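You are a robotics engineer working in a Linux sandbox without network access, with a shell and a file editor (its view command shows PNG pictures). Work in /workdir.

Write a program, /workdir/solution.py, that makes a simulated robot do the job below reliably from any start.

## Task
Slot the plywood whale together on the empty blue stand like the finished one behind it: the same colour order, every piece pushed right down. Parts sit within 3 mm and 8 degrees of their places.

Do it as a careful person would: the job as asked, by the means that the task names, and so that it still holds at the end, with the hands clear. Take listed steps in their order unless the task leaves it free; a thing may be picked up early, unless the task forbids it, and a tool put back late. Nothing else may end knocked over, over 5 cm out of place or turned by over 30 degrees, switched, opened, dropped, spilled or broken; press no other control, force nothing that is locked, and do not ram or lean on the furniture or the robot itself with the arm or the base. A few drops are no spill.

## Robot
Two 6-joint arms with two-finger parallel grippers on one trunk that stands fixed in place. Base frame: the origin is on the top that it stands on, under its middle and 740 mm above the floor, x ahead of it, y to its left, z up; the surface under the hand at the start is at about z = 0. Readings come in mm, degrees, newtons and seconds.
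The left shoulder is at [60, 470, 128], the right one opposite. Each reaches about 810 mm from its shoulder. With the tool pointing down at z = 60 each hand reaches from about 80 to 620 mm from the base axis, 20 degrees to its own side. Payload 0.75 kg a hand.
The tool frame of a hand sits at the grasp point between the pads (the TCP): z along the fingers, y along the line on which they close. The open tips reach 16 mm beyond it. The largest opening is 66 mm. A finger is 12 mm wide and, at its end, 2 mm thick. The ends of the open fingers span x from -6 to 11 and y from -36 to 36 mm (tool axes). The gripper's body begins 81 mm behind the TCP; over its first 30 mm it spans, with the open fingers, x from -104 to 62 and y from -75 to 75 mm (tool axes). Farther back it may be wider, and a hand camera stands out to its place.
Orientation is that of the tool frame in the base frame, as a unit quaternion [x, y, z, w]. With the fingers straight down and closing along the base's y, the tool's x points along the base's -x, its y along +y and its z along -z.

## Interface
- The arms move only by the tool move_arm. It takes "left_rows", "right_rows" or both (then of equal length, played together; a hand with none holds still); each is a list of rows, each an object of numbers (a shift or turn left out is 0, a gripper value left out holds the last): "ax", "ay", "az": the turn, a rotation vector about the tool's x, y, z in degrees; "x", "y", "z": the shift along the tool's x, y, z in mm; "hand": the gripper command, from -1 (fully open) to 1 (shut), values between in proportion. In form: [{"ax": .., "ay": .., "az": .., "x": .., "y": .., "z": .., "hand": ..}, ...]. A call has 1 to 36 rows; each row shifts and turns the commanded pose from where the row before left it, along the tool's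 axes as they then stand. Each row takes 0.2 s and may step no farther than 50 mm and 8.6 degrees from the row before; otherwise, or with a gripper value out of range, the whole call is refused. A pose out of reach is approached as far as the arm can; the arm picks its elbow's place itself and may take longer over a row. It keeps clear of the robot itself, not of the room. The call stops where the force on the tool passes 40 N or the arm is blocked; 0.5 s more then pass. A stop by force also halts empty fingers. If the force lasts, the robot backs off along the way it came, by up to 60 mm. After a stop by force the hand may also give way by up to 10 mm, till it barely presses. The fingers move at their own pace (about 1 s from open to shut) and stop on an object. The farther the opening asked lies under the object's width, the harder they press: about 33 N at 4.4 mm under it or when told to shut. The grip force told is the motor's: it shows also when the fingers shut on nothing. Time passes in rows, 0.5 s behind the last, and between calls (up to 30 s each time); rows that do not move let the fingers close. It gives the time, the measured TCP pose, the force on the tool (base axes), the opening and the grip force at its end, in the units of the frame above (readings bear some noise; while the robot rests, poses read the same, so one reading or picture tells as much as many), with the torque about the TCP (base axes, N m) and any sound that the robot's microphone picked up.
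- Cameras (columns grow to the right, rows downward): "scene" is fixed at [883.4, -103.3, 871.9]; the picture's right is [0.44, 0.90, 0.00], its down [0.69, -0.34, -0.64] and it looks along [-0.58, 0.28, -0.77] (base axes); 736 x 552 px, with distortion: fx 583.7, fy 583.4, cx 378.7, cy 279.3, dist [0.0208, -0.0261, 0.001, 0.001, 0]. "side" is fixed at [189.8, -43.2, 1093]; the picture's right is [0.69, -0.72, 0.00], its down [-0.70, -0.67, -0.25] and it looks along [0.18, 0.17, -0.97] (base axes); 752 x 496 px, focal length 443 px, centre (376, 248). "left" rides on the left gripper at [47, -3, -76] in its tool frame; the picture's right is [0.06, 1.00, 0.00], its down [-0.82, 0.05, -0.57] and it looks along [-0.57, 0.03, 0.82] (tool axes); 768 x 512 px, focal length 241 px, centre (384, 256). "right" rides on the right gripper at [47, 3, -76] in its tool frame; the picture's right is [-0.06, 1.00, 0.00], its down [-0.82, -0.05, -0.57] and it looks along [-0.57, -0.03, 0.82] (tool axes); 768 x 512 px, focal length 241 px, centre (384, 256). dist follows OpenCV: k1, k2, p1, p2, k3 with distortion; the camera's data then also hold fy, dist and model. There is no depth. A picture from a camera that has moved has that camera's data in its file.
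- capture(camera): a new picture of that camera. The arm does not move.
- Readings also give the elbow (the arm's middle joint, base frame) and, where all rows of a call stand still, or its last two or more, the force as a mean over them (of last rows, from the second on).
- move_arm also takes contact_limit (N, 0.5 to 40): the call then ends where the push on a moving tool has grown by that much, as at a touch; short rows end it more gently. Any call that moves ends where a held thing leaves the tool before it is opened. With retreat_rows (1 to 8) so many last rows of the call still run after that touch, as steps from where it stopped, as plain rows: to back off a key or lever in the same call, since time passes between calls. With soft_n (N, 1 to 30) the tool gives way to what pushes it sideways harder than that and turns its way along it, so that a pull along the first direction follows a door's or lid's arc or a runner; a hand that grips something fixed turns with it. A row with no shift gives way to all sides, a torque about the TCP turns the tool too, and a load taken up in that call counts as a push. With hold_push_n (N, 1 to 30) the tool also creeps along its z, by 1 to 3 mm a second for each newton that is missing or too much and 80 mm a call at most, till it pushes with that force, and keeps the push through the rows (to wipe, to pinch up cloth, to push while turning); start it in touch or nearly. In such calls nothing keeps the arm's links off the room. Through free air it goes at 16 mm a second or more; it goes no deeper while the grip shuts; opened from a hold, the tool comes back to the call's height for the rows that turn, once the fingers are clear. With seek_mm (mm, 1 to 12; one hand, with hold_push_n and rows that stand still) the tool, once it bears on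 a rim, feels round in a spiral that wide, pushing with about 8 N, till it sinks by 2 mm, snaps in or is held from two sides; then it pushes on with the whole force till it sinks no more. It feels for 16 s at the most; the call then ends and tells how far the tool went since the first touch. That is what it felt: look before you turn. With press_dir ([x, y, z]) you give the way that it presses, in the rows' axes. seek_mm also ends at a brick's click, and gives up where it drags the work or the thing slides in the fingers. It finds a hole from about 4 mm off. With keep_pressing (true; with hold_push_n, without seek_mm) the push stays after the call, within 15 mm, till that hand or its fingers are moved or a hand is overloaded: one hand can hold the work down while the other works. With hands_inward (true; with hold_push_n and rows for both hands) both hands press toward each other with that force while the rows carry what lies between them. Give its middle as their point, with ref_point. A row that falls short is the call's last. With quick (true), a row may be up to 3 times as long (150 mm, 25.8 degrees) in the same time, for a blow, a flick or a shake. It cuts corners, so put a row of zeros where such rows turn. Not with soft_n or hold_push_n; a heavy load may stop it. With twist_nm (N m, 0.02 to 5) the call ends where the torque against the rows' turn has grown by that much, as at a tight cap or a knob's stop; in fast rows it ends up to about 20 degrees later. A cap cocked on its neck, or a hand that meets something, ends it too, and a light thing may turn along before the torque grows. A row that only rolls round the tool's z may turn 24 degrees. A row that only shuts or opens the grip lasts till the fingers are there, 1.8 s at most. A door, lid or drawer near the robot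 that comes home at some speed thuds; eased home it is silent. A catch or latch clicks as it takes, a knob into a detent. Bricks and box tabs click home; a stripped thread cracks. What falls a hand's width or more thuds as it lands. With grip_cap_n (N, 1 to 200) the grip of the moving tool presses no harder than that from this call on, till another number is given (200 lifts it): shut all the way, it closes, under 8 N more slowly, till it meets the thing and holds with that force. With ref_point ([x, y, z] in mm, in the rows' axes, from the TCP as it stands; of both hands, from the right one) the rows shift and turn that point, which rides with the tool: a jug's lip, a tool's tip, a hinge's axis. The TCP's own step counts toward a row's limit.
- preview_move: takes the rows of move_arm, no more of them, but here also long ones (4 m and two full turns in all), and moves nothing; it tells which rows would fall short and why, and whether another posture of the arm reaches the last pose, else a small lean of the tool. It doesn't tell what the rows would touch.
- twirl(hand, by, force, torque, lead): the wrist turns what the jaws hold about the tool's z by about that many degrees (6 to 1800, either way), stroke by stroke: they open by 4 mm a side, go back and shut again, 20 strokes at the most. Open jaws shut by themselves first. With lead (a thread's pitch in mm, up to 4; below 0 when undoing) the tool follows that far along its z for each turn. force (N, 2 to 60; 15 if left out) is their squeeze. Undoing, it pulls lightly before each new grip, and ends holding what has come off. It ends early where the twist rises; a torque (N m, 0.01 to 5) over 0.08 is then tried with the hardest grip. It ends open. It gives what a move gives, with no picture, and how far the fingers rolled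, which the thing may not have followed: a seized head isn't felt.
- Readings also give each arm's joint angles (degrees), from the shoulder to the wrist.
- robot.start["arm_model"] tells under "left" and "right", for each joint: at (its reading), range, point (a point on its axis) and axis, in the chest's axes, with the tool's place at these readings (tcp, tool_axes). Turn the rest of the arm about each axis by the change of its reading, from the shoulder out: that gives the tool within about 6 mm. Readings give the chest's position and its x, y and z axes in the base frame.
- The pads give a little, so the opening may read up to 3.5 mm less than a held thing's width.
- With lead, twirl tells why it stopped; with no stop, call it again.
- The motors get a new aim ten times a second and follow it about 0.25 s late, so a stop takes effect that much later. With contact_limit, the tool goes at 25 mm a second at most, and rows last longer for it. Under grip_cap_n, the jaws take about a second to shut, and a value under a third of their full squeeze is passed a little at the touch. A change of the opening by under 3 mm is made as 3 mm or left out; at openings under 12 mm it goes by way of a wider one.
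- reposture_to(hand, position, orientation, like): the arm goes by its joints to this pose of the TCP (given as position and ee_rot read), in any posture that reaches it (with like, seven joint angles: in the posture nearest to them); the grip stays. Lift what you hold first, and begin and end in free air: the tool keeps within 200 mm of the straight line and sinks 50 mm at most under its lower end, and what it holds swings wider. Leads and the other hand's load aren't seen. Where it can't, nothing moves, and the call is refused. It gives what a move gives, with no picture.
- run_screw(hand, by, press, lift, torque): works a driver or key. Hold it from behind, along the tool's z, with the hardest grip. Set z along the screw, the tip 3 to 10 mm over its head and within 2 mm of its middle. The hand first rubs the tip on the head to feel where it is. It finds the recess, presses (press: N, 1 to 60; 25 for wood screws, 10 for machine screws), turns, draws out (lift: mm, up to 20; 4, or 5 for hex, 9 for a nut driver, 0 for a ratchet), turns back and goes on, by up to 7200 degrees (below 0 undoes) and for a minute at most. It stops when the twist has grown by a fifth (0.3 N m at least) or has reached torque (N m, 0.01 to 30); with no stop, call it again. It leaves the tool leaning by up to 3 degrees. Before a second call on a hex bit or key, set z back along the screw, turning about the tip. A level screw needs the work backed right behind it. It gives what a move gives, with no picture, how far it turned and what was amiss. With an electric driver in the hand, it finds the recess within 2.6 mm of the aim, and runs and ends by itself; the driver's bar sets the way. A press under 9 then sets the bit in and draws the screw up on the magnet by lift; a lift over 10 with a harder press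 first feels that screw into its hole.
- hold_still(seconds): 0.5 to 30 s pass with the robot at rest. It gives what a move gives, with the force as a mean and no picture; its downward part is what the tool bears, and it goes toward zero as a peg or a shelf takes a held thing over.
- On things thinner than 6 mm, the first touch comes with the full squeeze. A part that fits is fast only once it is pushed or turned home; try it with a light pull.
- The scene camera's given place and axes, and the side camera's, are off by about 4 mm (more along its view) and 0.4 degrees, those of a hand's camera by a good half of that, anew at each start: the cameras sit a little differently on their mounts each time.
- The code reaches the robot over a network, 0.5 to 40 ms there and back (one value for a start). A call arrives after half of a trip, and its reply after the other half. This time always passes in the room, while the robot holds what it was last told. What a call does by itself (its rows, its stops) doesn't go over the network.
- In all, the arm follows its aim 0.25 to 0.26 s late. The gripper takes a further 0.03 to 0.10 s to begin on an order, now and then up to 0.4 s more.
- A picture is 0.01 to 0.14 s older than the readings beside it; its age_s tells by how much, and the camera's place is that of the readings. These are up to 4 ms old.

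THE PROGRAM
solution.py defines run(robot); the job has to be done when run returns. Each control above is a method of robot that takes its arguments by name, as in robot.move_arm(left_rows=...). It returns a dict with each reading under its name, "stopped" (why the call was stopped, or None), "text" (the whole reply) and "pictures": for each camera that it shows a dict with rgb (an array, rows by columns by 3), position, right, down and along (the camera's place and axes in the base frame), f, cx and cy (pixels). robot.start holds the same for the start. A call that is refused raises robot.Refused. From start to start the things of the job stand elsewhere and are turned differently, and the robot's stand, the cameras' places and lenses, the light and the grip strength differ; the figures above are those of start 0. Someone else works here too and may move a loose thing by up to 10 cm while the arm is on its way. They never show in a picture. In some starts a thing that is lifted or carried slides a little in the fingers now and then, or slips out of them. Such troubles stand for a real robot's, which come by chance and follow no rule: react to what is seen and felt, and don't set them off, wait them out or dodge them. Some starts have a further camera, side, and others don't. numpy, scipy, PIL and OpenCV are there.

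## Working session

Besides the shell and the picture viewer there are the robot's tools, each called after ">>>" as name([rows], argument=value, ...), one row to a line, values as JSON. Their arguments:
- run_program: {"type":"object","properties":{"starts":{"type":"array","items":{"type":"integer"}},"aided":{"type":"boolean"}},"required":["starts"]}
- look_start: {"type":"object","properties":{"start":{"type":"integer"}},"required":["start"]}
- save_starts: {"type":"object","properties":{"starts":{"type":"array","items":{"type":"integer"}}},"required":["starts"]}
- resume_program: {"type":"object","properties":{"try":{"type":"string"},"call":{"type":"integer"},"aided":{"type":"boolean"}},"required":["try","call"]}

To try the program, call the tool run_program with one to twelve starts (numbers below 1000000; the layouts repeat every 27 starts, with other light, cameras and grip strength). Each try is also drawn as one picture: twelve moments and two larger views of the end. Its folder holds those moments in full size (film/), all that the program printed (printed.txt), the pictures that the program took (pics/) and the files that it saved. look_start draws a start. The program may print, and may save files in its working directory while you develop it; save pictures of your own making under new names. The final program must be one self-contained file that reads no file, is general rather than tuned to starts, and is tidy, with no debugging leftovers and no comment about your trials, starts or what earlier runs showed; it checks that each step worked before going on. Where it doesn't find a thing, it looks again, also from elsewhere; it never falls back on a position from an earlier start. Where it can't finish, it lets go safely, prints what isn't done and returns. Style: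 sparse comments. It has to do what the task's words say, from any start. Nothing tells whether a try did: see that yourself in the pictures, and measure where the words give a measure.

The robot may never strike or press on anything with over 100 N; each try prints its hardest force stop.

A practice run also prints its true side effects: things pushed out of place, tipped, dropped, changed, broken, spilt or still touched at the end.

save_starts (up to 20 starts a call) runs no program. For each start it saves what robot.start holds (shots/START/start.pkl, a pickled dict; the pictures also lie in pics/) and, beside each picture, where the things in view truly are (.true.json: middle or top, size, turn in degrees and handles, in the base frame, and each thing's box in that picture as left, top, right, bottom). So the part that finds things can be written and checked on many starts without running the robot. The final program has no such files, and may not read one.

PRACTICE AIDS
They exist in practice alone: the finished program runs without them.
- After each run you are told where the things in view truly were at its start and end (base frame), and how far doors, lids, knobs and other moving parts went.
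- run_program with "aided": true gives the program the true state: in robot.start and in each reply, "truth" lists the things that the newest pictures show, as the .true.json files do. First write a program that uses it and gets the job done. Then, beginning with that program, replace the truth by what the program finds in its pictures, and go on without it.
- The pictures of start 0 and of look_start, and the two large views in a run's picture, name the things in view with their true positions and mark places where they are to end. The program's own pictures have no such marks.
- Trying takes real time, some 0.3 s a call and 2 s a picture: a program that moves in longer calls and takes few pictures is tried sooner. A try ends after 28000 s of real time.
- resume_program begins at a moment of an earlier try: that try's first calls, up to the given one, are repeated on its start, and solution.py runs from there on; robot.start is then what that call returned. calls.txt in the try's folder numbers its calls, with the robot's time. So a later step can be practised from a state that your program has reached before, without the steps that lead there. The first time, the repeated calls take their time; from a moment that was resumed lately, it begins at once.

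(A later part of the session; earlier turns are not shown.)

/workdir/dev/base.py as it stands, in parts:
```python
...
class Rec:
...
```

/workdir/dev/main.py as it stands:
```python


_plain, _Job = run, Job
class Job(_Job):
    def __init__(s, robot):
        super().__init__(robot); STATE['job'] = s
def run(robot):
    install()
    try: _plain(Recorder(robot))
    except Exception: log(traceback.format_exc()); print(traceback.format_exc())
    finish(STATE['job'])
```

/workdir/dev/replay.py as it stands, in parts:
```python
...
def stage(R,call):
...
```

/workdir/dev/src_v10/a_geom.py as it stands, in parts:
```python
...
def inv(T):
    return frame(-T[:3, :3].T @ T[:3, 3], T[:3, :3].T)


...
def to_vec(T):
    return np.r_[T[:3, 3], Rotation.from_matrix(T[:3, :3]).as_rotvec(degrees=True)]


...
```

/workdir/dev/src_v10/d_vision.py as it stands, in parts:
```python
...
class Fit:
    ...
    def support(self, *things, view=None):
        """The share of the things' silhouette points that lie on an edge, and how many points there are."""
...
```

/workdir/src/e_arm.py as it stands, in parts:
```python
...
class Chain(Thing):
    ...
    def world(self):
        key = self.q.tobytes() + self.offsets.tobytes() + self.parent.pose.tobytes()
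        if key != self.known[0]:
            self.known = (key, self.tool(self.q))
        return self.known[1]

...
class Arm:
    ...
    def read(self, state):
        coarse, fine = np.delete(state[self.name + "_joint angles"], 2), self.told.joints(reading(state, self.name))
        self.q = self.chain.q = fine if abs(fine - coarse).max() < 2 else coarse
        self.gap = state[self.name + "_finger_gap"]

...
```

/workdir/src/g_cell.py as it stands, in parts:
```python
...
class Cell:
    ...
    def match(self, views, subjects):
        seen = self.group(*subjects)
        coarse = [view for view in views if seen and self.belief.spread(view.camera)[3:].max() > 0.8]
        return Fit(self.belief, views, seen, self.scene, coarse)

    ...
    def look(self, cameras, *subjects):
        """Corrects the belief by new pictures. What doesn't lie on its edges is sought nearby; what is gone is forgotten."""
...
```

```bash
cd /workdir && cat src/h_survey.py; cat dev/replay.py dev/t_height.py dev/mk.sh
```

```text
# ---------------------------------------------------------------- finding the things

class Part(Thing):
    """A part of the whale. It has seats on its host, and gates: the spans of height over them in which it may catch."""

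    def __init__(self, name, shape, colour, host, pinches, across):
        super().__init__(name, shape=shape, colour=colour)
        self.host, self.pinches, self.seats, self.gates, self.feet = host, pinches, [], [], np.zeros((1, 3))
        self.rims, self.edges = rim_grasps(shape), [grasp for place in across for grasp in edge_grasps(*place)]
        self.setbacks = []

    def assign(self, slot, depth):
        self.seats = [in_slot(slot, depth) @ turn("z", flip) for flip in (0, 180)]
        entry = max(slot[2:]) - slot[1] + depth
        self.gates = [(entry, entry - 7), (depth, min(slot[2:]) - slot[1] - 8)]
        self.feet = np.array([(0, 0, 0), (0, 0, depth)])

    @property
    def entry(self):
        return self.gates[0][0]

    def wariness(self, arm, grasp):
        """A cost for grasps like those with which a step has failed."""
        return sum(4 / (1 + (to_vec(inv(failed.frame) @ grasp.frame) ** 2).sum() / 15 ** 2) for hand, failed in self.setbacks if hand is arm)

    def nearest_seat(self):
        return max(self.seats, key=lambda seat: (self.host.world() @ seat)[:3, 0] @ self.world()[:3, 0])

    def offset(self):
        return to_vec(inv(self.host.world() @ self.nearest_seat()) @ self.world())

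    def heights(self):
        """Poses from its seat up to where it no longer stands by itself."""
        return [shift(z=z) @ self.nearest_seat() for z in np.arange(0, self.gates[-1][1] + 6, 5)]

    def meshed(self):
        return bool(self.seats) and (abs(self.offset()) < [12, 12, self.entry + 3, 20, 20, 20]).all()

    def caught(self):
        """Whether it is deep enough in its slot to stand by itself."""
        return self.meshed() and self.offset()[2] < self.gates[-1][1] + 3

    def seated(self):
        return self.parent is self.host and (abs(self.offset() + [0, 0, 2.4, 0, 0, 0]) < [2.5, 2.5, 4.6, 6, 6, 6]).all()


class Table(Cell):
    """Finds the kit and reads the finished model."""
    SPOTS = np.mgrid[-250:551:80, -480:481:80, 40:41].reshape(3, -1).T

    def __init__(self, robot):
        super().__init__(robot)
        self.stand, self.model = Thing("stand", shape=STAND, colour="blue"), Thing("model", shape=STAND, colour="blue")
        self.rail = Thing("rail", shape=RAIL, colour="wood")
        self.blocks = [Thing("block", shape=BLOCK, colour="wood") for _ in range(2)]
        self.body = Part("body", BODY, "teal", self.stand, body_grasps(), [((a + b) / 2, 26, b - a) for a, b in TABS])
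        self.body.gates, self.body.feet = [(TAB_DEPTH, TAB_DEPTH - 8)], np.array([(sum(tab) / 2, 0, 0) for tab in TABS])
        self.belief.put(self.body, self.rail, IN_RAIL, IN_GROOVE)
        self.spout = Part("spout", PIECES[0], "white", self.body, piece_grasps(PIECES[0]), [(0, 12, 30), (0, 28, 30)])
        self.tail = Part("tail", PIECES[-1], "teal", self.body, piece_grasps(PIECES[-1]), [(0, 10, 34), (0, 22, 34)])
        self.ribs = [Part(colour + " rib", shape, colour, self.body, piece_grasps(shape), [(0, z * height, width) for z in (0.36, 0.5)])
                     for shape, (colour, (width, height)) in zip(PIECES[1:], RIB_SIZES.items())]
        self.spout.assign(SLOTS[0], DEPTHS[0])
        self.tail.assign(SLOTS[-1], DEPTHS[-1])
        self.parts = [self.body, *self.ribs, self.spout, self.tail]
        back = Thing("model's body", self.model, ON_STAND, BODY, "teal")
        self.model_parts = [back] + [Thing("model's piece", back, in_slot(slot, depth), shape, colour) for slot, depth, shape, colour
                                     in zip(SLOTS, DEPTHS, PIECES, ["white"] + ["rib"] * 6 + ["teal"])]
        self.holders, self.colour_votes = [self.stand, self.rail, *self.blocks, self.model], np.zeros((6, 6))
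        for thing in self.holders + self.parts:
            self.belief.span(thing)

    def riders(self, root):
        """What would go along with a holder; a block's pieces are sought one by one."""
        return [] if root in self.blocks else [t for t in self.parts + self.model_parts if t.rides_on(root)]

    def accept(self, view, group, parent, pose, give):
        """Takes the first of the group to be at this pose if the picture's edges bear that out."""
        before, scene, thing = self.belief.remember(), self.scene, group[0]
        self.belief.put(thing, parent, pose, give)
        self.scene = scene + group
        if thing in self.blocks:
            for part in self.missing(self.parts[1:]):
                self.find_part(view, part, self.free_grooves(thing))
            group = self.group(thing)
        share, count = Fit(self.belief, [view], group, self.scene).support(*group)
        if share < 0.6 or count < 12 or (group == [thing] and thing in self.blocks and self.missing(self.parts[1:])):
            self.belief.recall(before)
            self.scene = scene
        return thing in self.scene

    def find_holder(self, view, root):
        hunt, group, root.pose = Hunt([view], self.scene), [root] + self.riders(root), shift(150, 0)
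        for sweep in (((470, 600), 180 if len(group) > 1 else 90, 7), ((16, 16), 8, 2)):
            score, move = hunt.sweep(group, root.pose, *sweep)
            root.pose = move @ root.pose
        if score > (0.7 if group == [self.stand] else 0.3) and self.accept(view, group, None, root.pose, 7 * ON_TABLE):
            if root is self.model:
                self.walls = WALLS if root.pose[0, 3] > 200 else (WALLS[0], np.inf)
            if group == [self.stand]:
                self.body.seats = []

    def free_grooves(self, *blocks):
        """Places for a piece; also just beyond a block's end, as the block may be placed a groove off."""
        places = []
        for block in (block for block in blocks if block in self.scene):
            taken = np.array([t.pose[0, 3] for t in self.scene if t.parent is block])
            places += [(block, shift(x) @ ACROSS_BLOCK) for x in GROOVE_PITCH * np.arange(-2.5, 3)
                       if (abs(abs(taken - x) / GROOVE_PITCH - 2) < 1.5).all()]
        return places

    def centre(self, block):
        """Moves a block under its pieces."""
        pieces = [t for t in self.scene if t.parent is block]
        x = max((piece.pose[0, 3] for piece in pieces), key=abs)
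        over = GROOVE_PITCH * round((x - np.clip(x, -LAST_GROOVE, LAST_GROOVE)) / GROOVE_PITCH)
        block.pose = block.pose @ shift(over)
        for piece in pieces:
            piece.pose = shift(-over) @ piece.pose

    def find_part(self, view, part, places):
        hunt, options = Hunt([view], self.scene), []
        for parent, pose in places:
            if parent in self.scene:
                ghost = Thing("ghost", parent, pose, part.shape, part.colour)
                options.append((hunt.sweep([ghost], ghost.world(), (9, 9), 0, 3)[0], parent, pose))
        for score, parent, pose in sorted(options, key=lambda option: -option[0])[:2]:
            if score > 0.15 and self.accept(view, [part], parent, pose, IN_GROOVE * [3, 3, 1, 1, 1, 2]):
                if parent in self.blocks:
                    self.centre(parent)
                return

    def find_fallen(self, views, part):
        """Seeks a part that may lie anywhere. Gives the spots that want another look."""
        def shows(view, spot):
            px, clear = view.project(spot)
            return clear and sample(view.like(part.colour, 3), px) > 0.3

        spots = Hunt(views, self.scene).patches(part, (200, 0) if self.lost_at is None else self.lost_at)[:2]
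        for spot in spots:
            witnesses = [view for view in views if shows(view, spot)][-4:]
            if views[-1] not in witnesses or len(witnesses) < 2 + (len(views) < 6):
                continue
            poses = Hunt(witnesses, self.scene).tumble(part, spot)
            part.parent, part.tumbled, self.scene = None, True, self.scene + [part]
            share, _, fitted, _ = self.try_poses(witnesses, part, poses[:4], True)
            if share > 0.6:
                self.belief.recall(fitted)
                self.let_lie(part)
                return []
            self.scene = self.scene[:-1]
        return list(spots[:1])

    def let_lie(self, part):
        """A part that is nearly flat on the table is quite flat on it."""
        middle, about = apply(part.pose, part.shape.middle), shift(*part.shape.middle)
        if apply(part.pose, part.shape.in_space(part.shape.poly))[:, 2].max() < 2 * PLY:
            flat = turn("z", heading(part.pose)) @ turn("x", 90 * np.sign(part.pose[2, 1]))
            self.belief.put(part, None, shift(*middle[:2], PLY / 2) @ flat @ inv(about), FLAT, about)
        else:
            self.belief.loosen(part, FALLEN / 3, about)

    def read_colours(self, view):
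        ribs = self.model_parts[2:8]
        for votes, rib in zip(self.colour_votes, ribs):
            like = np.array([view.showing(rib, self.scene, colour) for colour in RIB_SIZES])
            votes += like.sum(1) / (like.shape[1] + 4)
        slots, colours = linear_sum_assignment(-self.colour_votes)
        rivals = self.colour_votes.copy()
        rivals[slots, colours] = 0
        if (self.colour_votes[slots, colours] - rivals.max(1)).min() > 0.2:
            for slot, colour in zip(slots, colours):
                self.ribs[colour].assign(SLOTS[slot + 1], DEPTHS[colour + 1])
                ribs[slot].colour = self.ribs[colour].colour

    def read_slots(self, view):
        """The stand's longer slot takes the tab under the head."""
        spots = [[(x + dx, dy, STAND_TOP) for dx in (-2, 0, 2) for dy in (-1, 0, 1)] for x in (-70, 70, -52, 52, -88, 88)]
        points = apply(self.stand.world(), spots)
        px, clear = view.project(points)
        if clear.all() and np.isinf(view.first_hits(points.reshape(-1, 3), [t for t in self.scene if t is not self.stand])).all():
            light = sample(view.rgb, px).mean((1, 2))
            one, other, *middles = light[:4] / light[[4, 5, 4, 5]]
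            if max(*middles, min(one, other)) < 0.7 and max(one, other) > 0.85:
                self.body.seats = [turn("z", 0 if one < other else 180) @ ON_STAND]

    def identify(self, view):
        for root in self.missing(self.holders):
            self.find_holder(view, root)
        for part in self.missing(self.parts):
            if part.losses and view.camera in self.fixed:
                continue
            places = [(self.rail, IN_RAIL @ turn("z", flip)) for flip in (0, 180)] if part is self.body else self.free_grooves(*self.blocks)
            self.find_part(view, part, places + [(part.host, seat) for seat in part.seats[:1]])
        if self.model in self.scene and not self.ribs[0].seats:
            self.read_colours(view)
        if self.stand in self.scene and not self.body.seats:
            self.read_slots(view)

    def questions(self, *parts):
        """Spots at which there is still something to find out about the holders and these parts."""
        near = self.SPOTS if self.lost_at is None else self.SPOTS[np.linalg.norm(self.SPOTS[:, :2] - self.lost_at, axis=1) < 220]
        if self.missing(self.holders):
            return near
        spots = []
        if self.missing(parts):
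            spots += [apply(block.world() @ groove, (0, 0, 50)) for block, groove in self.free_grooves(*self.blocks)]
            spots += list(near[::1 if self.lost_at is not None else 11])
        if not self.ribs[0].seats:
            spots += [apply(self.model.world(), (0, 0, 100))]
        if not self.body.seats:
            spots += [apply(self.stand.world(), (x, 0, STAND_TOP)) for x in (-88, 88)]
        return np.array(spots)

    def survey(self, *parts, first=()):
        """Looks, from one place after another, till all is found and read."""
        cameras, views, clues = [*first, *self.fixed], [], []
        for _ in range(12):
            if not cameras:
                cameras = [self.next_view(np.array(clues) if clues and len(views) % 4 else self.questions(*parts), views)]
            camera = cameras.pop(0)
            views += self.look([camera], *self.roots())[0]
            self.identify(views[-1])
            views[-1].camera = Thing("earlier", pose=camera.world())
            if not self.missing(self.holders) and (self.lost_at is not None or len(views) > 5):
                clues = [spot for part in self.missing(parts) for spot in self.find_fallen(views, part)]
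            views[-1].maps = {}
            if not self.missing(self.holders + self.parts):
                self.lost_at = None
            if not len(self.questions(*parts)):
                return
        missing, self.lost_at = ", ".join(t.name for t in self.missing([*self.holders, *parts])), None
        raise NotNow("can't find the " + missing if missing else "can't read the model's colours or the stand's slots")

    def find_kit(self):
        """Seeks all afresh, since on an earlier try one thing may have been taken for another."""
        first = [arm.camera for arm in self.arms] if self.scene else []
        self.scene = []
        self.survey(*self.parts, first=first)

    def next_view(self, spots, earlier):
        """Brings a free hand to where it sees the spots that were seen least."""
        def near(eye):
            clear = eye.project(spots)[1] & (len(spots) > 2 or eye.first_hits(spots, self.scene).min(0, initial=1) > 0.97)
            return clear * np.minimum(350 / np.linalg.norm(spots - eye.camera.pose[:3, 3], axis=1), 1) ** 2

        need, options = np.prod([1 - 0.8 * near(view) for view in earlier], axis=0), []
        for arm in self.arms:
            eye = self.blind_eye(arm, np.eye(4))
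            for q, eye.camera.pose in zip(*self.free_viewpoints(arm, spots, (230, 450))):
                fresh = min([np.linalg.norm(view.camera.pose[:3, 3] - eye.camera.pose[:3, 3]) for view in earlier] + [250]) / 250
                options.append((fresh * (need @ near(eye)) / need.sum() / (1 + np.linalg.norm((q - arm.q) * EFFORT) / 300), arm, q))
        options = [option for option in options if option[1].load is None]
        if not options:
            raise Stuck("no place to look from")
        _, arm, q = max(options, key=lambda option: option[0])
        arm.open_to(WIDE)
        self.go(arm, q, 40)
        return arm.camera

    def calibrate(self, arm):
        """Looks at the things from the postures in which the hand's true place is least known."""
        def doubt(q):
            arm.chain.q = q
            spread = self.belief.spread(arm.hand, self.stand)
            arm.chain.q = arm.q
            return np.log(spread ** 2 @ [1, 1, 1, 4, 4, 4]) - np.linalg.norm((q - arm.q) * EFFORT) / 200

        block = min(self.blocks, key=lambda b: np.linalg.norm(b.pose[:3, 3] - arm.chain.parent.pose[:3, 3]))
        arm.open_to(WIDE)
        for target in (self.stand, block, self.body, block, self.stand):
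            postures = self.free_viewpoints(arm, apply(target.world(), target.shape.middle), (210, 300))[0]
            if len(postures):
                self.go_to_any(arm, sorted(postures, key=doubt, reverse=True), 40)
                self.look([arm.camera], *self.roots())
                if len(self.questions()):
                    self.survey()
# offline looks on recorded pictures
exec(open('/workdir/dev/base.py').read())
import json
class Fake:
    class Refused(Exception): pass
    def __init__(s,R):
        s.start=dict(R.start); s.start['pictures']={}
        for f in glob.glob(R.dir+'/pics/000_*.png'):
            p=json.load(open(f[:-3]+'json')); p['rgb']=np.array(Image.open(f).convert('RGB')); s.start['pictures'][f.split('_')[-1][:-4]]=p
def stage(R,call):
    _,cams,C,W,A,part=R.shot(call); job=Job(Fake(R)); B=job.belief; job.body.seats=[ON_STAND,turn('z',180)@ON_STAND]
    for k,r in enumerate(job.ribs): r.assign(SLOTS[k+1],DEPTHS[k+1])
    for h in (job.stand,job.rail,job.blocks[0]):
        if h.name in W: B.put(h,None,W[h.name],ON_TABLE*.3); job.scene.append(h)
    for p in job.parts:
        if p.name not in W: continue
        B.put(p,p.host,inv(p.host.world())@W[p.name],IN_SLOT*.5)
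        if not p.meshed():
            par=Thing('x',None,W[p.name]); B.put(p,par,np.eye(4),IN_GROOVE*.3)
        job.scene.append(p)
    cameras=[Thing(c,pose=C[c]) for c in cams]
    for c in cameras: B.loosen(c,(.3,.3,.3,.1,.1,.1))
    views={}
    for c in cameras: views[c]=R.view(call,c.name)[0]; views[c].camera=c
    job.capture=lambda c: views[c]
    return job,cameras,next((p for p in job.parts if p.name==part),None)
exec(open('/workdir/dev/replay.py').read())
np.set_printoptions(precision=1,suppress=True,linewidth=200)
mode=sys.argv[1]; rng=np.random.default_rng(1)
for d in sum([sorted(glob.glob(f'/workdir/runs/{r}*')) for r in sys.argv[2:]],[]):
    R=Rec(d.split('/')[-1]); call=R.shots[-1][0]; t=time.time()
    job,cams,_=stage(R,call); fitted=[p for p in job.parts if p.parent is p.host]
    wrong=[]
    if mode=='lift':
        wrong=[fitted[k] for k in rng.choice(range(1,9),2,replace=False)]
        for p in wrong: p.pose=shift(z=rng.uniform(5,16))@p.pose
    for p in fitted: job.belief.loosen(p,IN_STAND if p is job.body else IN_SLOT)
    h0=np.array([p.offset()[2] for p in fitted])
    v,fit=job.look(cams,job.stand,*fitted)
    print(d[-10:],'%.0fs'%(time.time()-t),h0 if wrong else '',np.array([p.offset()[2] for p in fitted]),[int(100*fit.support(p)[0]) for p in fitted],[p.name for p in job.missing(job.parts)],flush=True)
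#!/bin/bash
cd /workdir; dev/build.sh ${1:-3000} src/[a-i]_*.py dev/trace.py dev/main.py
```

```bash
cd /workdir && cat dev/base.py dev/trace.py | head -150; dev/mk.sh 5000; (timeout 300 python3 dev/mock.py 3 --blind | tail -5) 
```

```text
import sys,pickle,time,glob,os,re; sys.path.insert(0,'/workdir/dev'); import tab
exec(''.join(open(f).read() for f in sorted(glob.glob('/workdir/src/[a-i]_*.py')))); exec(open('/workdir/dev/trace.py').read())
from PIL import Image
from dbg import sheet
class Rec:
    def __init__(s,run):
        s.dir=f'/workdir/runs/{run}'; s.log,s.shots,s.start,s.balance=pickle.load(open(s.dir+'/rec.pkl','rb'))[:4]; s.text=open(s.dir+'/log.txt').read()
        fs=[f for f in sorted(glob.glob(s.dir+'/pics/*.png'),key=lambda f:int(os.path.basename(f).split('_')[0])) if '/000_' not in f]; cs=[i+1 for i,x in enumerate(s.log) if x[3]]; s.files=dict(zip(cs,fs))
    def picture(s,call,cam):
        for c in range(call,call-4,-1):
            if cam in s.log[c-1][3]:
                p=dict(s.log[c-1][3][cam]); p['rgb']=np.array(Image.open(s.files[c]).convert('RGB')); return p
    def shot(s,call): return next(x for x in s.shots if x[0]==call)
    def view(s,call,cam):
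        _,cams,C,W,A,part=s.shot(call)
        balls=np.vstack([np.c_[apply(T,hand_balls(max(g,6))[:,:3]),hand_balls(max(g,6))[:,3]] for q,g,T in A.values()])
        return View(s.picture(call,cam),Thing(cam,pose=C[cam]),balls,s.balance[cam]),W
    def shows(s): return [(int(a)+1,b) for a,b in re.findall(r'(\d+) +SHOW (\w+)',s.text)]
def rect(v,T,x0,x1,z0,z1,sc,y=0,flat=False,grid=10):
    X,Z=np.meshgrid(np.arange(x0,x1,1/sc)+.5/sc,np.arange(z1,z0,-1/sc)-.5/sc)
    px=v.project(apply(T,np.stack([X,Z,X*0+y] if flat else [X,X*0+y,Z],-1)))[0]
    im=(np.clip(sample(v.rgb,px),0,1)**.7*255).astype('uint8')[:,:,::-1].copy(); o=im.copy()
    for x in range(int(np.ceil(x0/grid))*grid,x1,grid): cv2.line(o,(int((x-x0)*sc),0),(int((x-x0)*sc),9999),(0,0,0),1); cv2.putText(im,str(x),(int((x-x0)*sc)+2,12),0,.4,(0,0,255))
    for z in range(int(np.ceil(z0/grid))*grid,z1,grid): cv2.line(o,(0,int((z1-z)*sc)),(9999,int((z1-z)*sc)),(0,0,0),1); cv2.putText(im,str(z),(2,int((z1-z)*sc)-2),0,.4,(0,0,255))
    return cv2.addWeighted(im,.75,o,.25,0)


# ---- practice only: logging, overlays, recording
import pickle, time, os, functools, traceback
np.set_printoptions(precision=2, suppress=True, linewidth=220)
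LOG = []
T0 = time.time()
STATE = {'n': 0, 'depth': 0, 'calls': 0, 'job': None}
def log(*a):
    with open('log.txt', 'a') as f: print('%3d' % STATE['calls'], ' ' * STATE['depth'], *a, file=f)
class Recorder:
    def __init__(s, robot): s.robot = robot; s.start = robot.start; s.Refused = robot.Refused
    def __getattr__(s, name):
        def call(**k):
            STATE['calls'] += 1
            r = getattr(s.robot, name)(**k)
            LOG.append((name, k, {a: b for a, b in r.items() if a != 'pictures'}, {c: {a: b for a, b in p.items() if a != 'rgb'} for c, p in r.get('pictures', {}).items()}))
            if name == 'move_arm':
                STATE['last'] = r
                if r['stopped'] or any(w in r['text'] for w in ('short', 'ound', 'thud', 'click', 'clear')): log('TEXT', r['stopped'], r['text'][:400].replace('\n', ' | '))
            return r
        return call
def overlay(view, fit, name, sc=1.5):
    im = cv2.resize((np.clip(view.rgb, 0, 1) ** 0.8 * 255).astype('uint8')[:, :, ::-1], None, fx=sc, fy=sc, interpolation=cv2.INTER_CUBIC)
    for v, thing, own, found, across, plain, _ in fit.marks:
        if v is view:
            px = view.slopes(thing, own, across)[0]; miss = ((found - px) * across).sum(1)
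            for p, m, q in zip(px, miss, plain):
                cv2.circle(im, (int((p[0] + .5) * sc * 16 - 8), int((p[1] + .5) * sc * 16 - 8)), 10, (0, 255, 0) if abs(m) < 1.2 and q > .15 else (0, 0, 255) if q > .15 else (255, 0, 255), -1, cv2.LINE_AA, 4)
    os.makedirs('ov', exist_ok=True); cv2.imwrite(f'ov/{name}.jpg', im, [cv2.IMWRITE_JPEG_QUALITY, 88])
def nm(a):
    if isinstance(a, (Thing, Arm)): return a.name
    if isinstance(a, (int, float, str, np.floating)): return str(a if isinstance(a, str) else round(float(a), 1))
    return '.'
def traced(cls, name, after=None, head=True):
    f = getattr(cls, name)
    @functools.wraps(f)
    def g(self, *a, **k):
        STATE['insp'] = name == 'inspect' or STATE.get('insp') and name != 'fit'
        if head: log(name, *[nm(x) for x in a if nm(x) != '.'])
        STATE['depth'] += 1; t = time.process_time()
        try:
            r = f(self, *a, **k)
            if after: after(self, r, time.process_time() - t, *a, **k)
            return r
        except Stuck as e:
            if not getattr(e, 'told', 0): log('STUCK', e); e.told = 1
            raise
        finally: STATE['depth'] -= 1
    setattr(cls, name, g)
def after_follow(arm, r, t, path, free=True):
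    d = arm.pose()[:3, 3] - arm.chain.tool(path[-1])[:3, 3]; s = STATE['last']
    log('>', arm.name[0], len(path), 'free' if free else 'push', 'miss', d.round(1), (arm.q - path[-1]), 'gap', arm.gap, 'F', np.round(s[arm.name + '_ft_force']), 'q', arm.q.round().astype(int))
SHOTS = []
def after_look(job, r, t, cameras, *subjects):
    if r is None: return
    views, fit = r
    for k, v in enumerate(views):
        overlay(v, fit, '%03d_%s' % (STATE['calls'], v.camera.name))
    things = list(dict.fromkeys(m[1] for m in fit.marks))
    log('look', *[v.camera.name[:2] for v in views], '%.1fs' % t, 'chi %.0f' % fit.surprise, ' '.join('%s %.2f/%d' % (x.name[:3], *fit.support(*job.group(x))) for x in subjects if x in job.scene))
    p = STATE.get('part')
    if p in job.scene and p.host in job.scene and p.seats and np.linalg.norm(p.offset()[:2]) < 20:
        log('    ', p.name, 'off', p.offset(), 'sd', job.belief.spread(p, p.host).round(1), 'sup %.2f/%d' % fit.support(p), 'in', p.parent and p.parent.name, slide(p), 'lean %.1f' % job.body.offset()[3] if p is not job.body else '')
    elif p in job.scene: log('    ', p.name, 'sup %.2f/%d' % fit.support(p), slide(p))
    if STATE.get('insp'): [log('    ', x.name, x.offset(), '%.2f/%d' % fit.support(x)) for x in job.parts if x in job.scene and x.seats]
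    SHOTS.append((STATE['calls'], [v.camera.name for v in views], {x.name: x.world() for x in job.fixed + [a.camera for a in job.arms]}, {x.name: x.world() for x in job.scene}, {a.name: (a.q, a.gap, a.pose()) for a in job.arms}, nm(p)))
def slide(p):
    return to_vec(shift(*-PAD) @ p.pose @ inv(STATE['held']) @ shift(*PAD)).round(1) if p.parent is not None and 'hand' in p.parent.name else ''
def tilt_of(g): return '%.0f@%.0f,%.0f' % (np.degrees(np.arctan2(g[2, 0] * -1, -g[2, 2])), *apply(g, PAD)[[0, 2]])
def after_plan(job, r, t, part):
    STATE['part'] = part
    if r is None: return log('%.1fs' % t, 'no plan')
    log('%.1fs' % t, r.arm.name, tilt_of(r.grasp.frame), 'w%.0f' % r.grasp.width, None if r.place is None else to_vec(r.place).round(), 'noseat' if r.seat is None else '', '' if r.place is None else 'crowd %.1f' % crowding(Grasp(0, inv(part.pose), PLY), r.grasp))
def after_take(job, r, t, arm, part, grasp): STATE['held'] = part.pose
def after_identify(job, r, t, view, *a):
    log('%.1fs' % t, 'missing', [x.name for x in job.holders + job.parts if x not in job.scene], 'colours', bool(job.ribs[0].seats), 'slots', bool(job.body.seats))
def after_sweep(hunt, r, t, group, plane, reach, *a):
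    if reach[0] > 17 and group[0].name != 'ghost': log('sweep', group[0].name, group[0].colour, reach, '%.2f' % r[0], to_vec(inv(group[0].world()) @ r[1] @ group[0].world()).round() if reach[0] < 200 else (r[1] @ group[0].world())[:2, 3].round(), '%.1fs' % t)
def after_fallen(job, r, t, views, part):
    log('fallen', part.name, '%.1fs' % t, np.round(r), (apply(part.pose, part.shape.middle).round(), part.pose[:3, 1].round(2), part.pose[:3, 2].round(2)) if part in job.scene else '')
def after_try(job, r, t, views, thing, poses, *a): log('try', thing.name, len(poses), '%.2f' % r[0], '%.1fs' % t)
def install():
    traced(Job, 'find_fallen', after_fallen, False); traced(Job, 'try_poses', after_try, False)
    traced(Arm, 'follow', after_follow, False); traced(Arm, 'grip', lambda a, r, t, g: log('gap', a.gap, STATE['last'][a.name + '_grasp_force']))
    traced(Job, 'look', after_look, False); traced(Job, 'plan', after_plan); traced(Job, 'take', after_take); traced(Job, 'identify', after_identify, False); traced(Hunt, 'sweep', after_sweep, False)
    for n in TRACE:
        if hasattr(Job, n): traced(Job, n)
TRACE = ['calibrate', 'watch', 'pick', 'hand_over', 'insert', 'park', 'survey', 'press', 'inspect', 'forget', 'fit', 'next_view', 'set_down', 'recover', 'drag']
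def finish(job):
    pickle.dump((LOG, SHOTS, {k: v for k, v in job.robot.start.items() if k != 'pictures'}, job.balance), open('rec.pkl', 'wb'))
    for a in job.arms: log(a.name, 'base', to_vec(a.chain.parent.pose), 'off', a.chain.offsets, 'cam', a.camera.pose[:3, 3], 'fr', a.friction)
    for x in job.scene:
        if "'" not in x.name: log('END', x.name, apply(x.world(), x.shape.middle).round(1), '%.1f' % heading(x.world()), x.offset() if x in job.parts and x.seats else '')
    print('real %.0f cpu %.0f calls %d' % (time.time() - T0, time.process_time(), STATE['calls']))
2077 solution.py
4:and cameras are off their readings. One hand carries a part while the other's camera watches it go in.
1607:    """Builds the whale: one hand holds a part while the other's camera watches it go in."""
mock missing [] 14
The whale is finished.
real 25 cpu 31 calls 252
calls 252 rows 2965 pics 139 time 25.432451248168945
```

```bash
cd /workdir && ls runs | grep ^027 && grep -n -A14 " pick " runs/027_start31106/log.txt | sed -n 1,50p | cut -c1-200
```

```text
027_start22689
027_start23505
027_start30405
027_start30753
027_start31106
027_start31459
027_start31814
027_start32167
027_start32520
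027_start32875
027_start33233
027_start33586
62: 30   pick left body
63- 32     > l 42 free miss [ 0.7 -0.  -2.2] [ 0.    0.23 -0.01 -0.18  0.03 -0.24] gap 65.9 F [  7. -13.   7.] q [ 62  33  40   5  96 -18]
64- 34      sweep block wood (125, 125) 0.37 [ 5.  3. -0.  0. -0.  4.] 0.4s
65- 34      try block 1 0.69 0.5s
66- 34     look le sc 1.7s chi 5 sta 0.93/287 rai 0.90/700 blo 0.69/229 blo 0.95/288 mod 1.00/31
67- 34          body sup 0.94/462 
68- 34    grip 22.0
69- 35     gap 21.4 0.1
70- 36     > l 8 free miss [-0.  -0.8 -0.1] [ 0.07 -0.05  0.13 -0.08 -0.34  0.05] gap 21.4 F [ 2. -7.  1.] q [ 62  30  59   5  80 -18]
71- 37     look le 0.1s chi 1 sta 1.00/188 rai 0.83/417 blo 0.00/8 blo 0.00/0 mod 0.00/0
72- 37          body sup 0.77/260 
73- 37    take left body
74- 38      > l 5 free miss [0.5 0.1 1.9] [-0.06 -0.34  0.26  0.02 -0.33 -0.07] gap 21.4 F [ 3. -5.  2.] q [ 62  31  61   5  77 -18]
75- 39      > l 6 free miss [0.6 1.7 0.3] [-0.08  0.01 -0.12 -0.16  0.5   0.15] gap 21.4 F [-3.  7. -3.] q [ 62  32  63   5  75 -18]
76- 40      > l 2 free miss [0.4 1.6 0.7] [-0.06  0.01 -0.19 -0.15  0.58  0.01] gap 21.4 F [-1.  3. -1.] q [ 62  32  63   5  75 -18]
--
124: 77   pick left purple rib
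125- 77    grip 66.0
126- 78     gap 65.5 0.0
127- 79     > l 23 free miss [-1.1  0.3  1.4] [ 0.05 -0.46  0.19  0.   -0.03  0.24] gap 65.5 F [ 2. -1.  1.] q [  27    1  117   43   92 -132]
128- 81     look le sc 0.6s chi 12 sta 0.91/580 rai 0.73/159 blo 0.75/154 blo 0.92/763 mod 0.75/243
129- 81          purple rib sup 0.84/112 
130- 81    grip 22.0
131- 82     gap 22.2 0.0
132- 83     > l 8 free miss [ 0.2 -0.6 -0.3] [ 0.01  0.1  -0.03  0.15 -0.06 -0.08] gap 22.2 F [ 1. -0. -1.] q [  27   10  122   43   82 -141]
133- 84      sweep rail wood (125, 125) 0.22 [-11.   6.  -0.   0.   0.   0.] 0.0s
134- 84      try rail 2 0.37 0.5s
135- 84     look le 0.9s chi 2 sta 1.00/98 rai 0.21/117 blo 0.94/47 blo 0.77/377 mod 0.00/0
136- 84          purple rib sup 0.65/110 
137- 84    take left purple rib
138- 85      > l 5 free miss [ 1.1  0.6 -0.8] [-0.28  0.42 -0.19  0.02  0.25 -0.35] gap 22.2 F [ 2. -0. -2.] q [  29   11  124   45   79 -143]
--
214:128   pick right blue rib
215-128    grip 66.0
216-129     gap 65.5 0.1
217-130     > r 13 free miss [-1.2 -0.6  1.1] [ 0.04 -0.53  0.37  0.02 -0.23 -0.12] gap 65.5 F [ 1.  1. -0.] q [  43   10   97   17  107 -148]
218-132      sweep block wood (125, 125) 0.45 [ 4. -1. -0.  0.  0.  0.] 0.4s
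219-132      try block 1 0.59 0.5s
220-132     look ri sc 1.5s chi 8 sta 0.95/592 rai 0.80/98 blo 0.59/631 blo 0.92/106 mod 0.85/190
221-132          blue rib sup 0.75/101 
222-132    grip 22.0
223-133     gap 22.2 0.0
224-134     > r 8 free miss [ 0.3 -0.3  0.7] [ 0.03 -0.04 -0.11 -0.17  0.15  0.06] gap 22.2 F [1. 1. 1.] q [  43   15  103   15   95 -152]
225-135      sweep block wood (125, 125) 0.44 [-1. 13.  0. -0.  0. -8.] 0.2s
226-135      try block 1 0.65 0.3s
227-135     look ri 0.7s chi 3 sta 0.97/386 rai 0.00/0 blo 0.61/460 blo 0.00/0 mod 0.00/0
228-135          blue rib sup 0.76/107 
--
280:165   pick left green rib
281-167     > l 42 free miss [0.3 0.2 0.2] [-0.18 -0.01 -0.06  0.08  0.06 -0.04] gap 65.5 F [-1. -3.  1.] q [103 -25 126 -19  99 134]
```

```bash
cd /workdir && cat > dev/t_pick.py <<'EOF'
exec(open('/workdir/dev/replay.py').read())
np.set_printoptions(precision=1,suppress=True,linewidth=200)
n=0
for d in sum([sorted(glob.glob(f'/workdir/runs/{r}*')) for r in sys.argv[1:]],[]):
    R=Rec(d.split('/')[-1]); inpick=False; todo=[]
    for line in R.text.splitlines():
        m=re.match(r' *(\d+) +(\w+)',line)
        if not m: continue
        if m[2]=='pick': inpick=True
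        if m[2] in('take','recover'): inpick=False
        s=re.search(r'sup (\S+)/(\d+)',line)
        if inpick and s:
            n+=1
            if float(s[1])<0.72: todo.append((int(m[1]),s[1],s[2]))
    for call,sh,cnt in todo:
        t=time.time(); job,cams,part=stage(R,call)
        if part is None or part not in job.scene: print('skip',call); continue
        before=part.world()
        v,fit=job.look(cams,part)
        print(d[-10:],call,part.name,sh,cnt,'->','%.2f/%d'%fit.support(part),'GONE' if part not in job.scene else '',to_vec(inv(before)@part.world()),'%.1fs'%(time.time()-t),flush=True)
print(n)
EOF
timeout 550 python3 dev/t_pick.py 027
```

```text
start30405 206 yellow rib 0.40 145 -> 0.80/161  [-1.8  0.   0.   0.9 -0.3  0.4] 0.4s
start30405 209 yellow rib 0.32 130 -> 0.86/139  [-1.   0.1  0.   1.  -0.6  0.6] 0.4s
start30405 249 orange rib 0.71 138 -> 0.71/147  [-0.  0.  0. -0. -0.  0.] 0.4s
start30405 288 red rib 0.65 144 -> 0.66/145  [ 0.  0. -0.  0.  0.  0.] 0.4s
start30405 329 spout 0.70 111 -> 0.61/135  [ 0. -0. -0. -0.  0. -0.] 0.4s
start31106 84 purple rib 0.65 110 -> 0.63/112  [ 0. -0. -0.  0.  0. -0.] 0.4s
start31106 349 spout 0.27 84 -> 0.88/130  [-1.1 -0.6  0.   2.1 -0.3 -0.2] 0.4s
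start31459 188 yellow rib 0.69 117 -> 0.82/129  [-0.  -0.  -0.   0.1 -0.   0. ] 0.3s
start31814 250 orange rib 0.71 117 -> 0.68/116  [ 0.  0. -0.  0.  0.  0.] 0.4s
start32167 162 blue rib 0.71 139 -> 0.75/142  [-0.1 -0.  -0.  -0.  -0.1  0. ] 0.4s
start32167 189 blue rib 0.66 143 -> 0.76/144  [-0.2  0.   0.4 -0.1 -0.2  0.1] 0.4s
start32520 255 orange rib 0.66 124 -> 0.77/95  [ 0.   0.  -0.   0.1  0.   0.1] 0.3s
start33233 62 purple rib 0.70 106 -> 0.72/105  [ 0.   0.  -0.   0.1  0.   0. ] 0.3s
start33586 250 orange rib 0.67 123 -> 0.60/132  [-0. -0. -0.  0. -0. -0.] 0.4s
221
```

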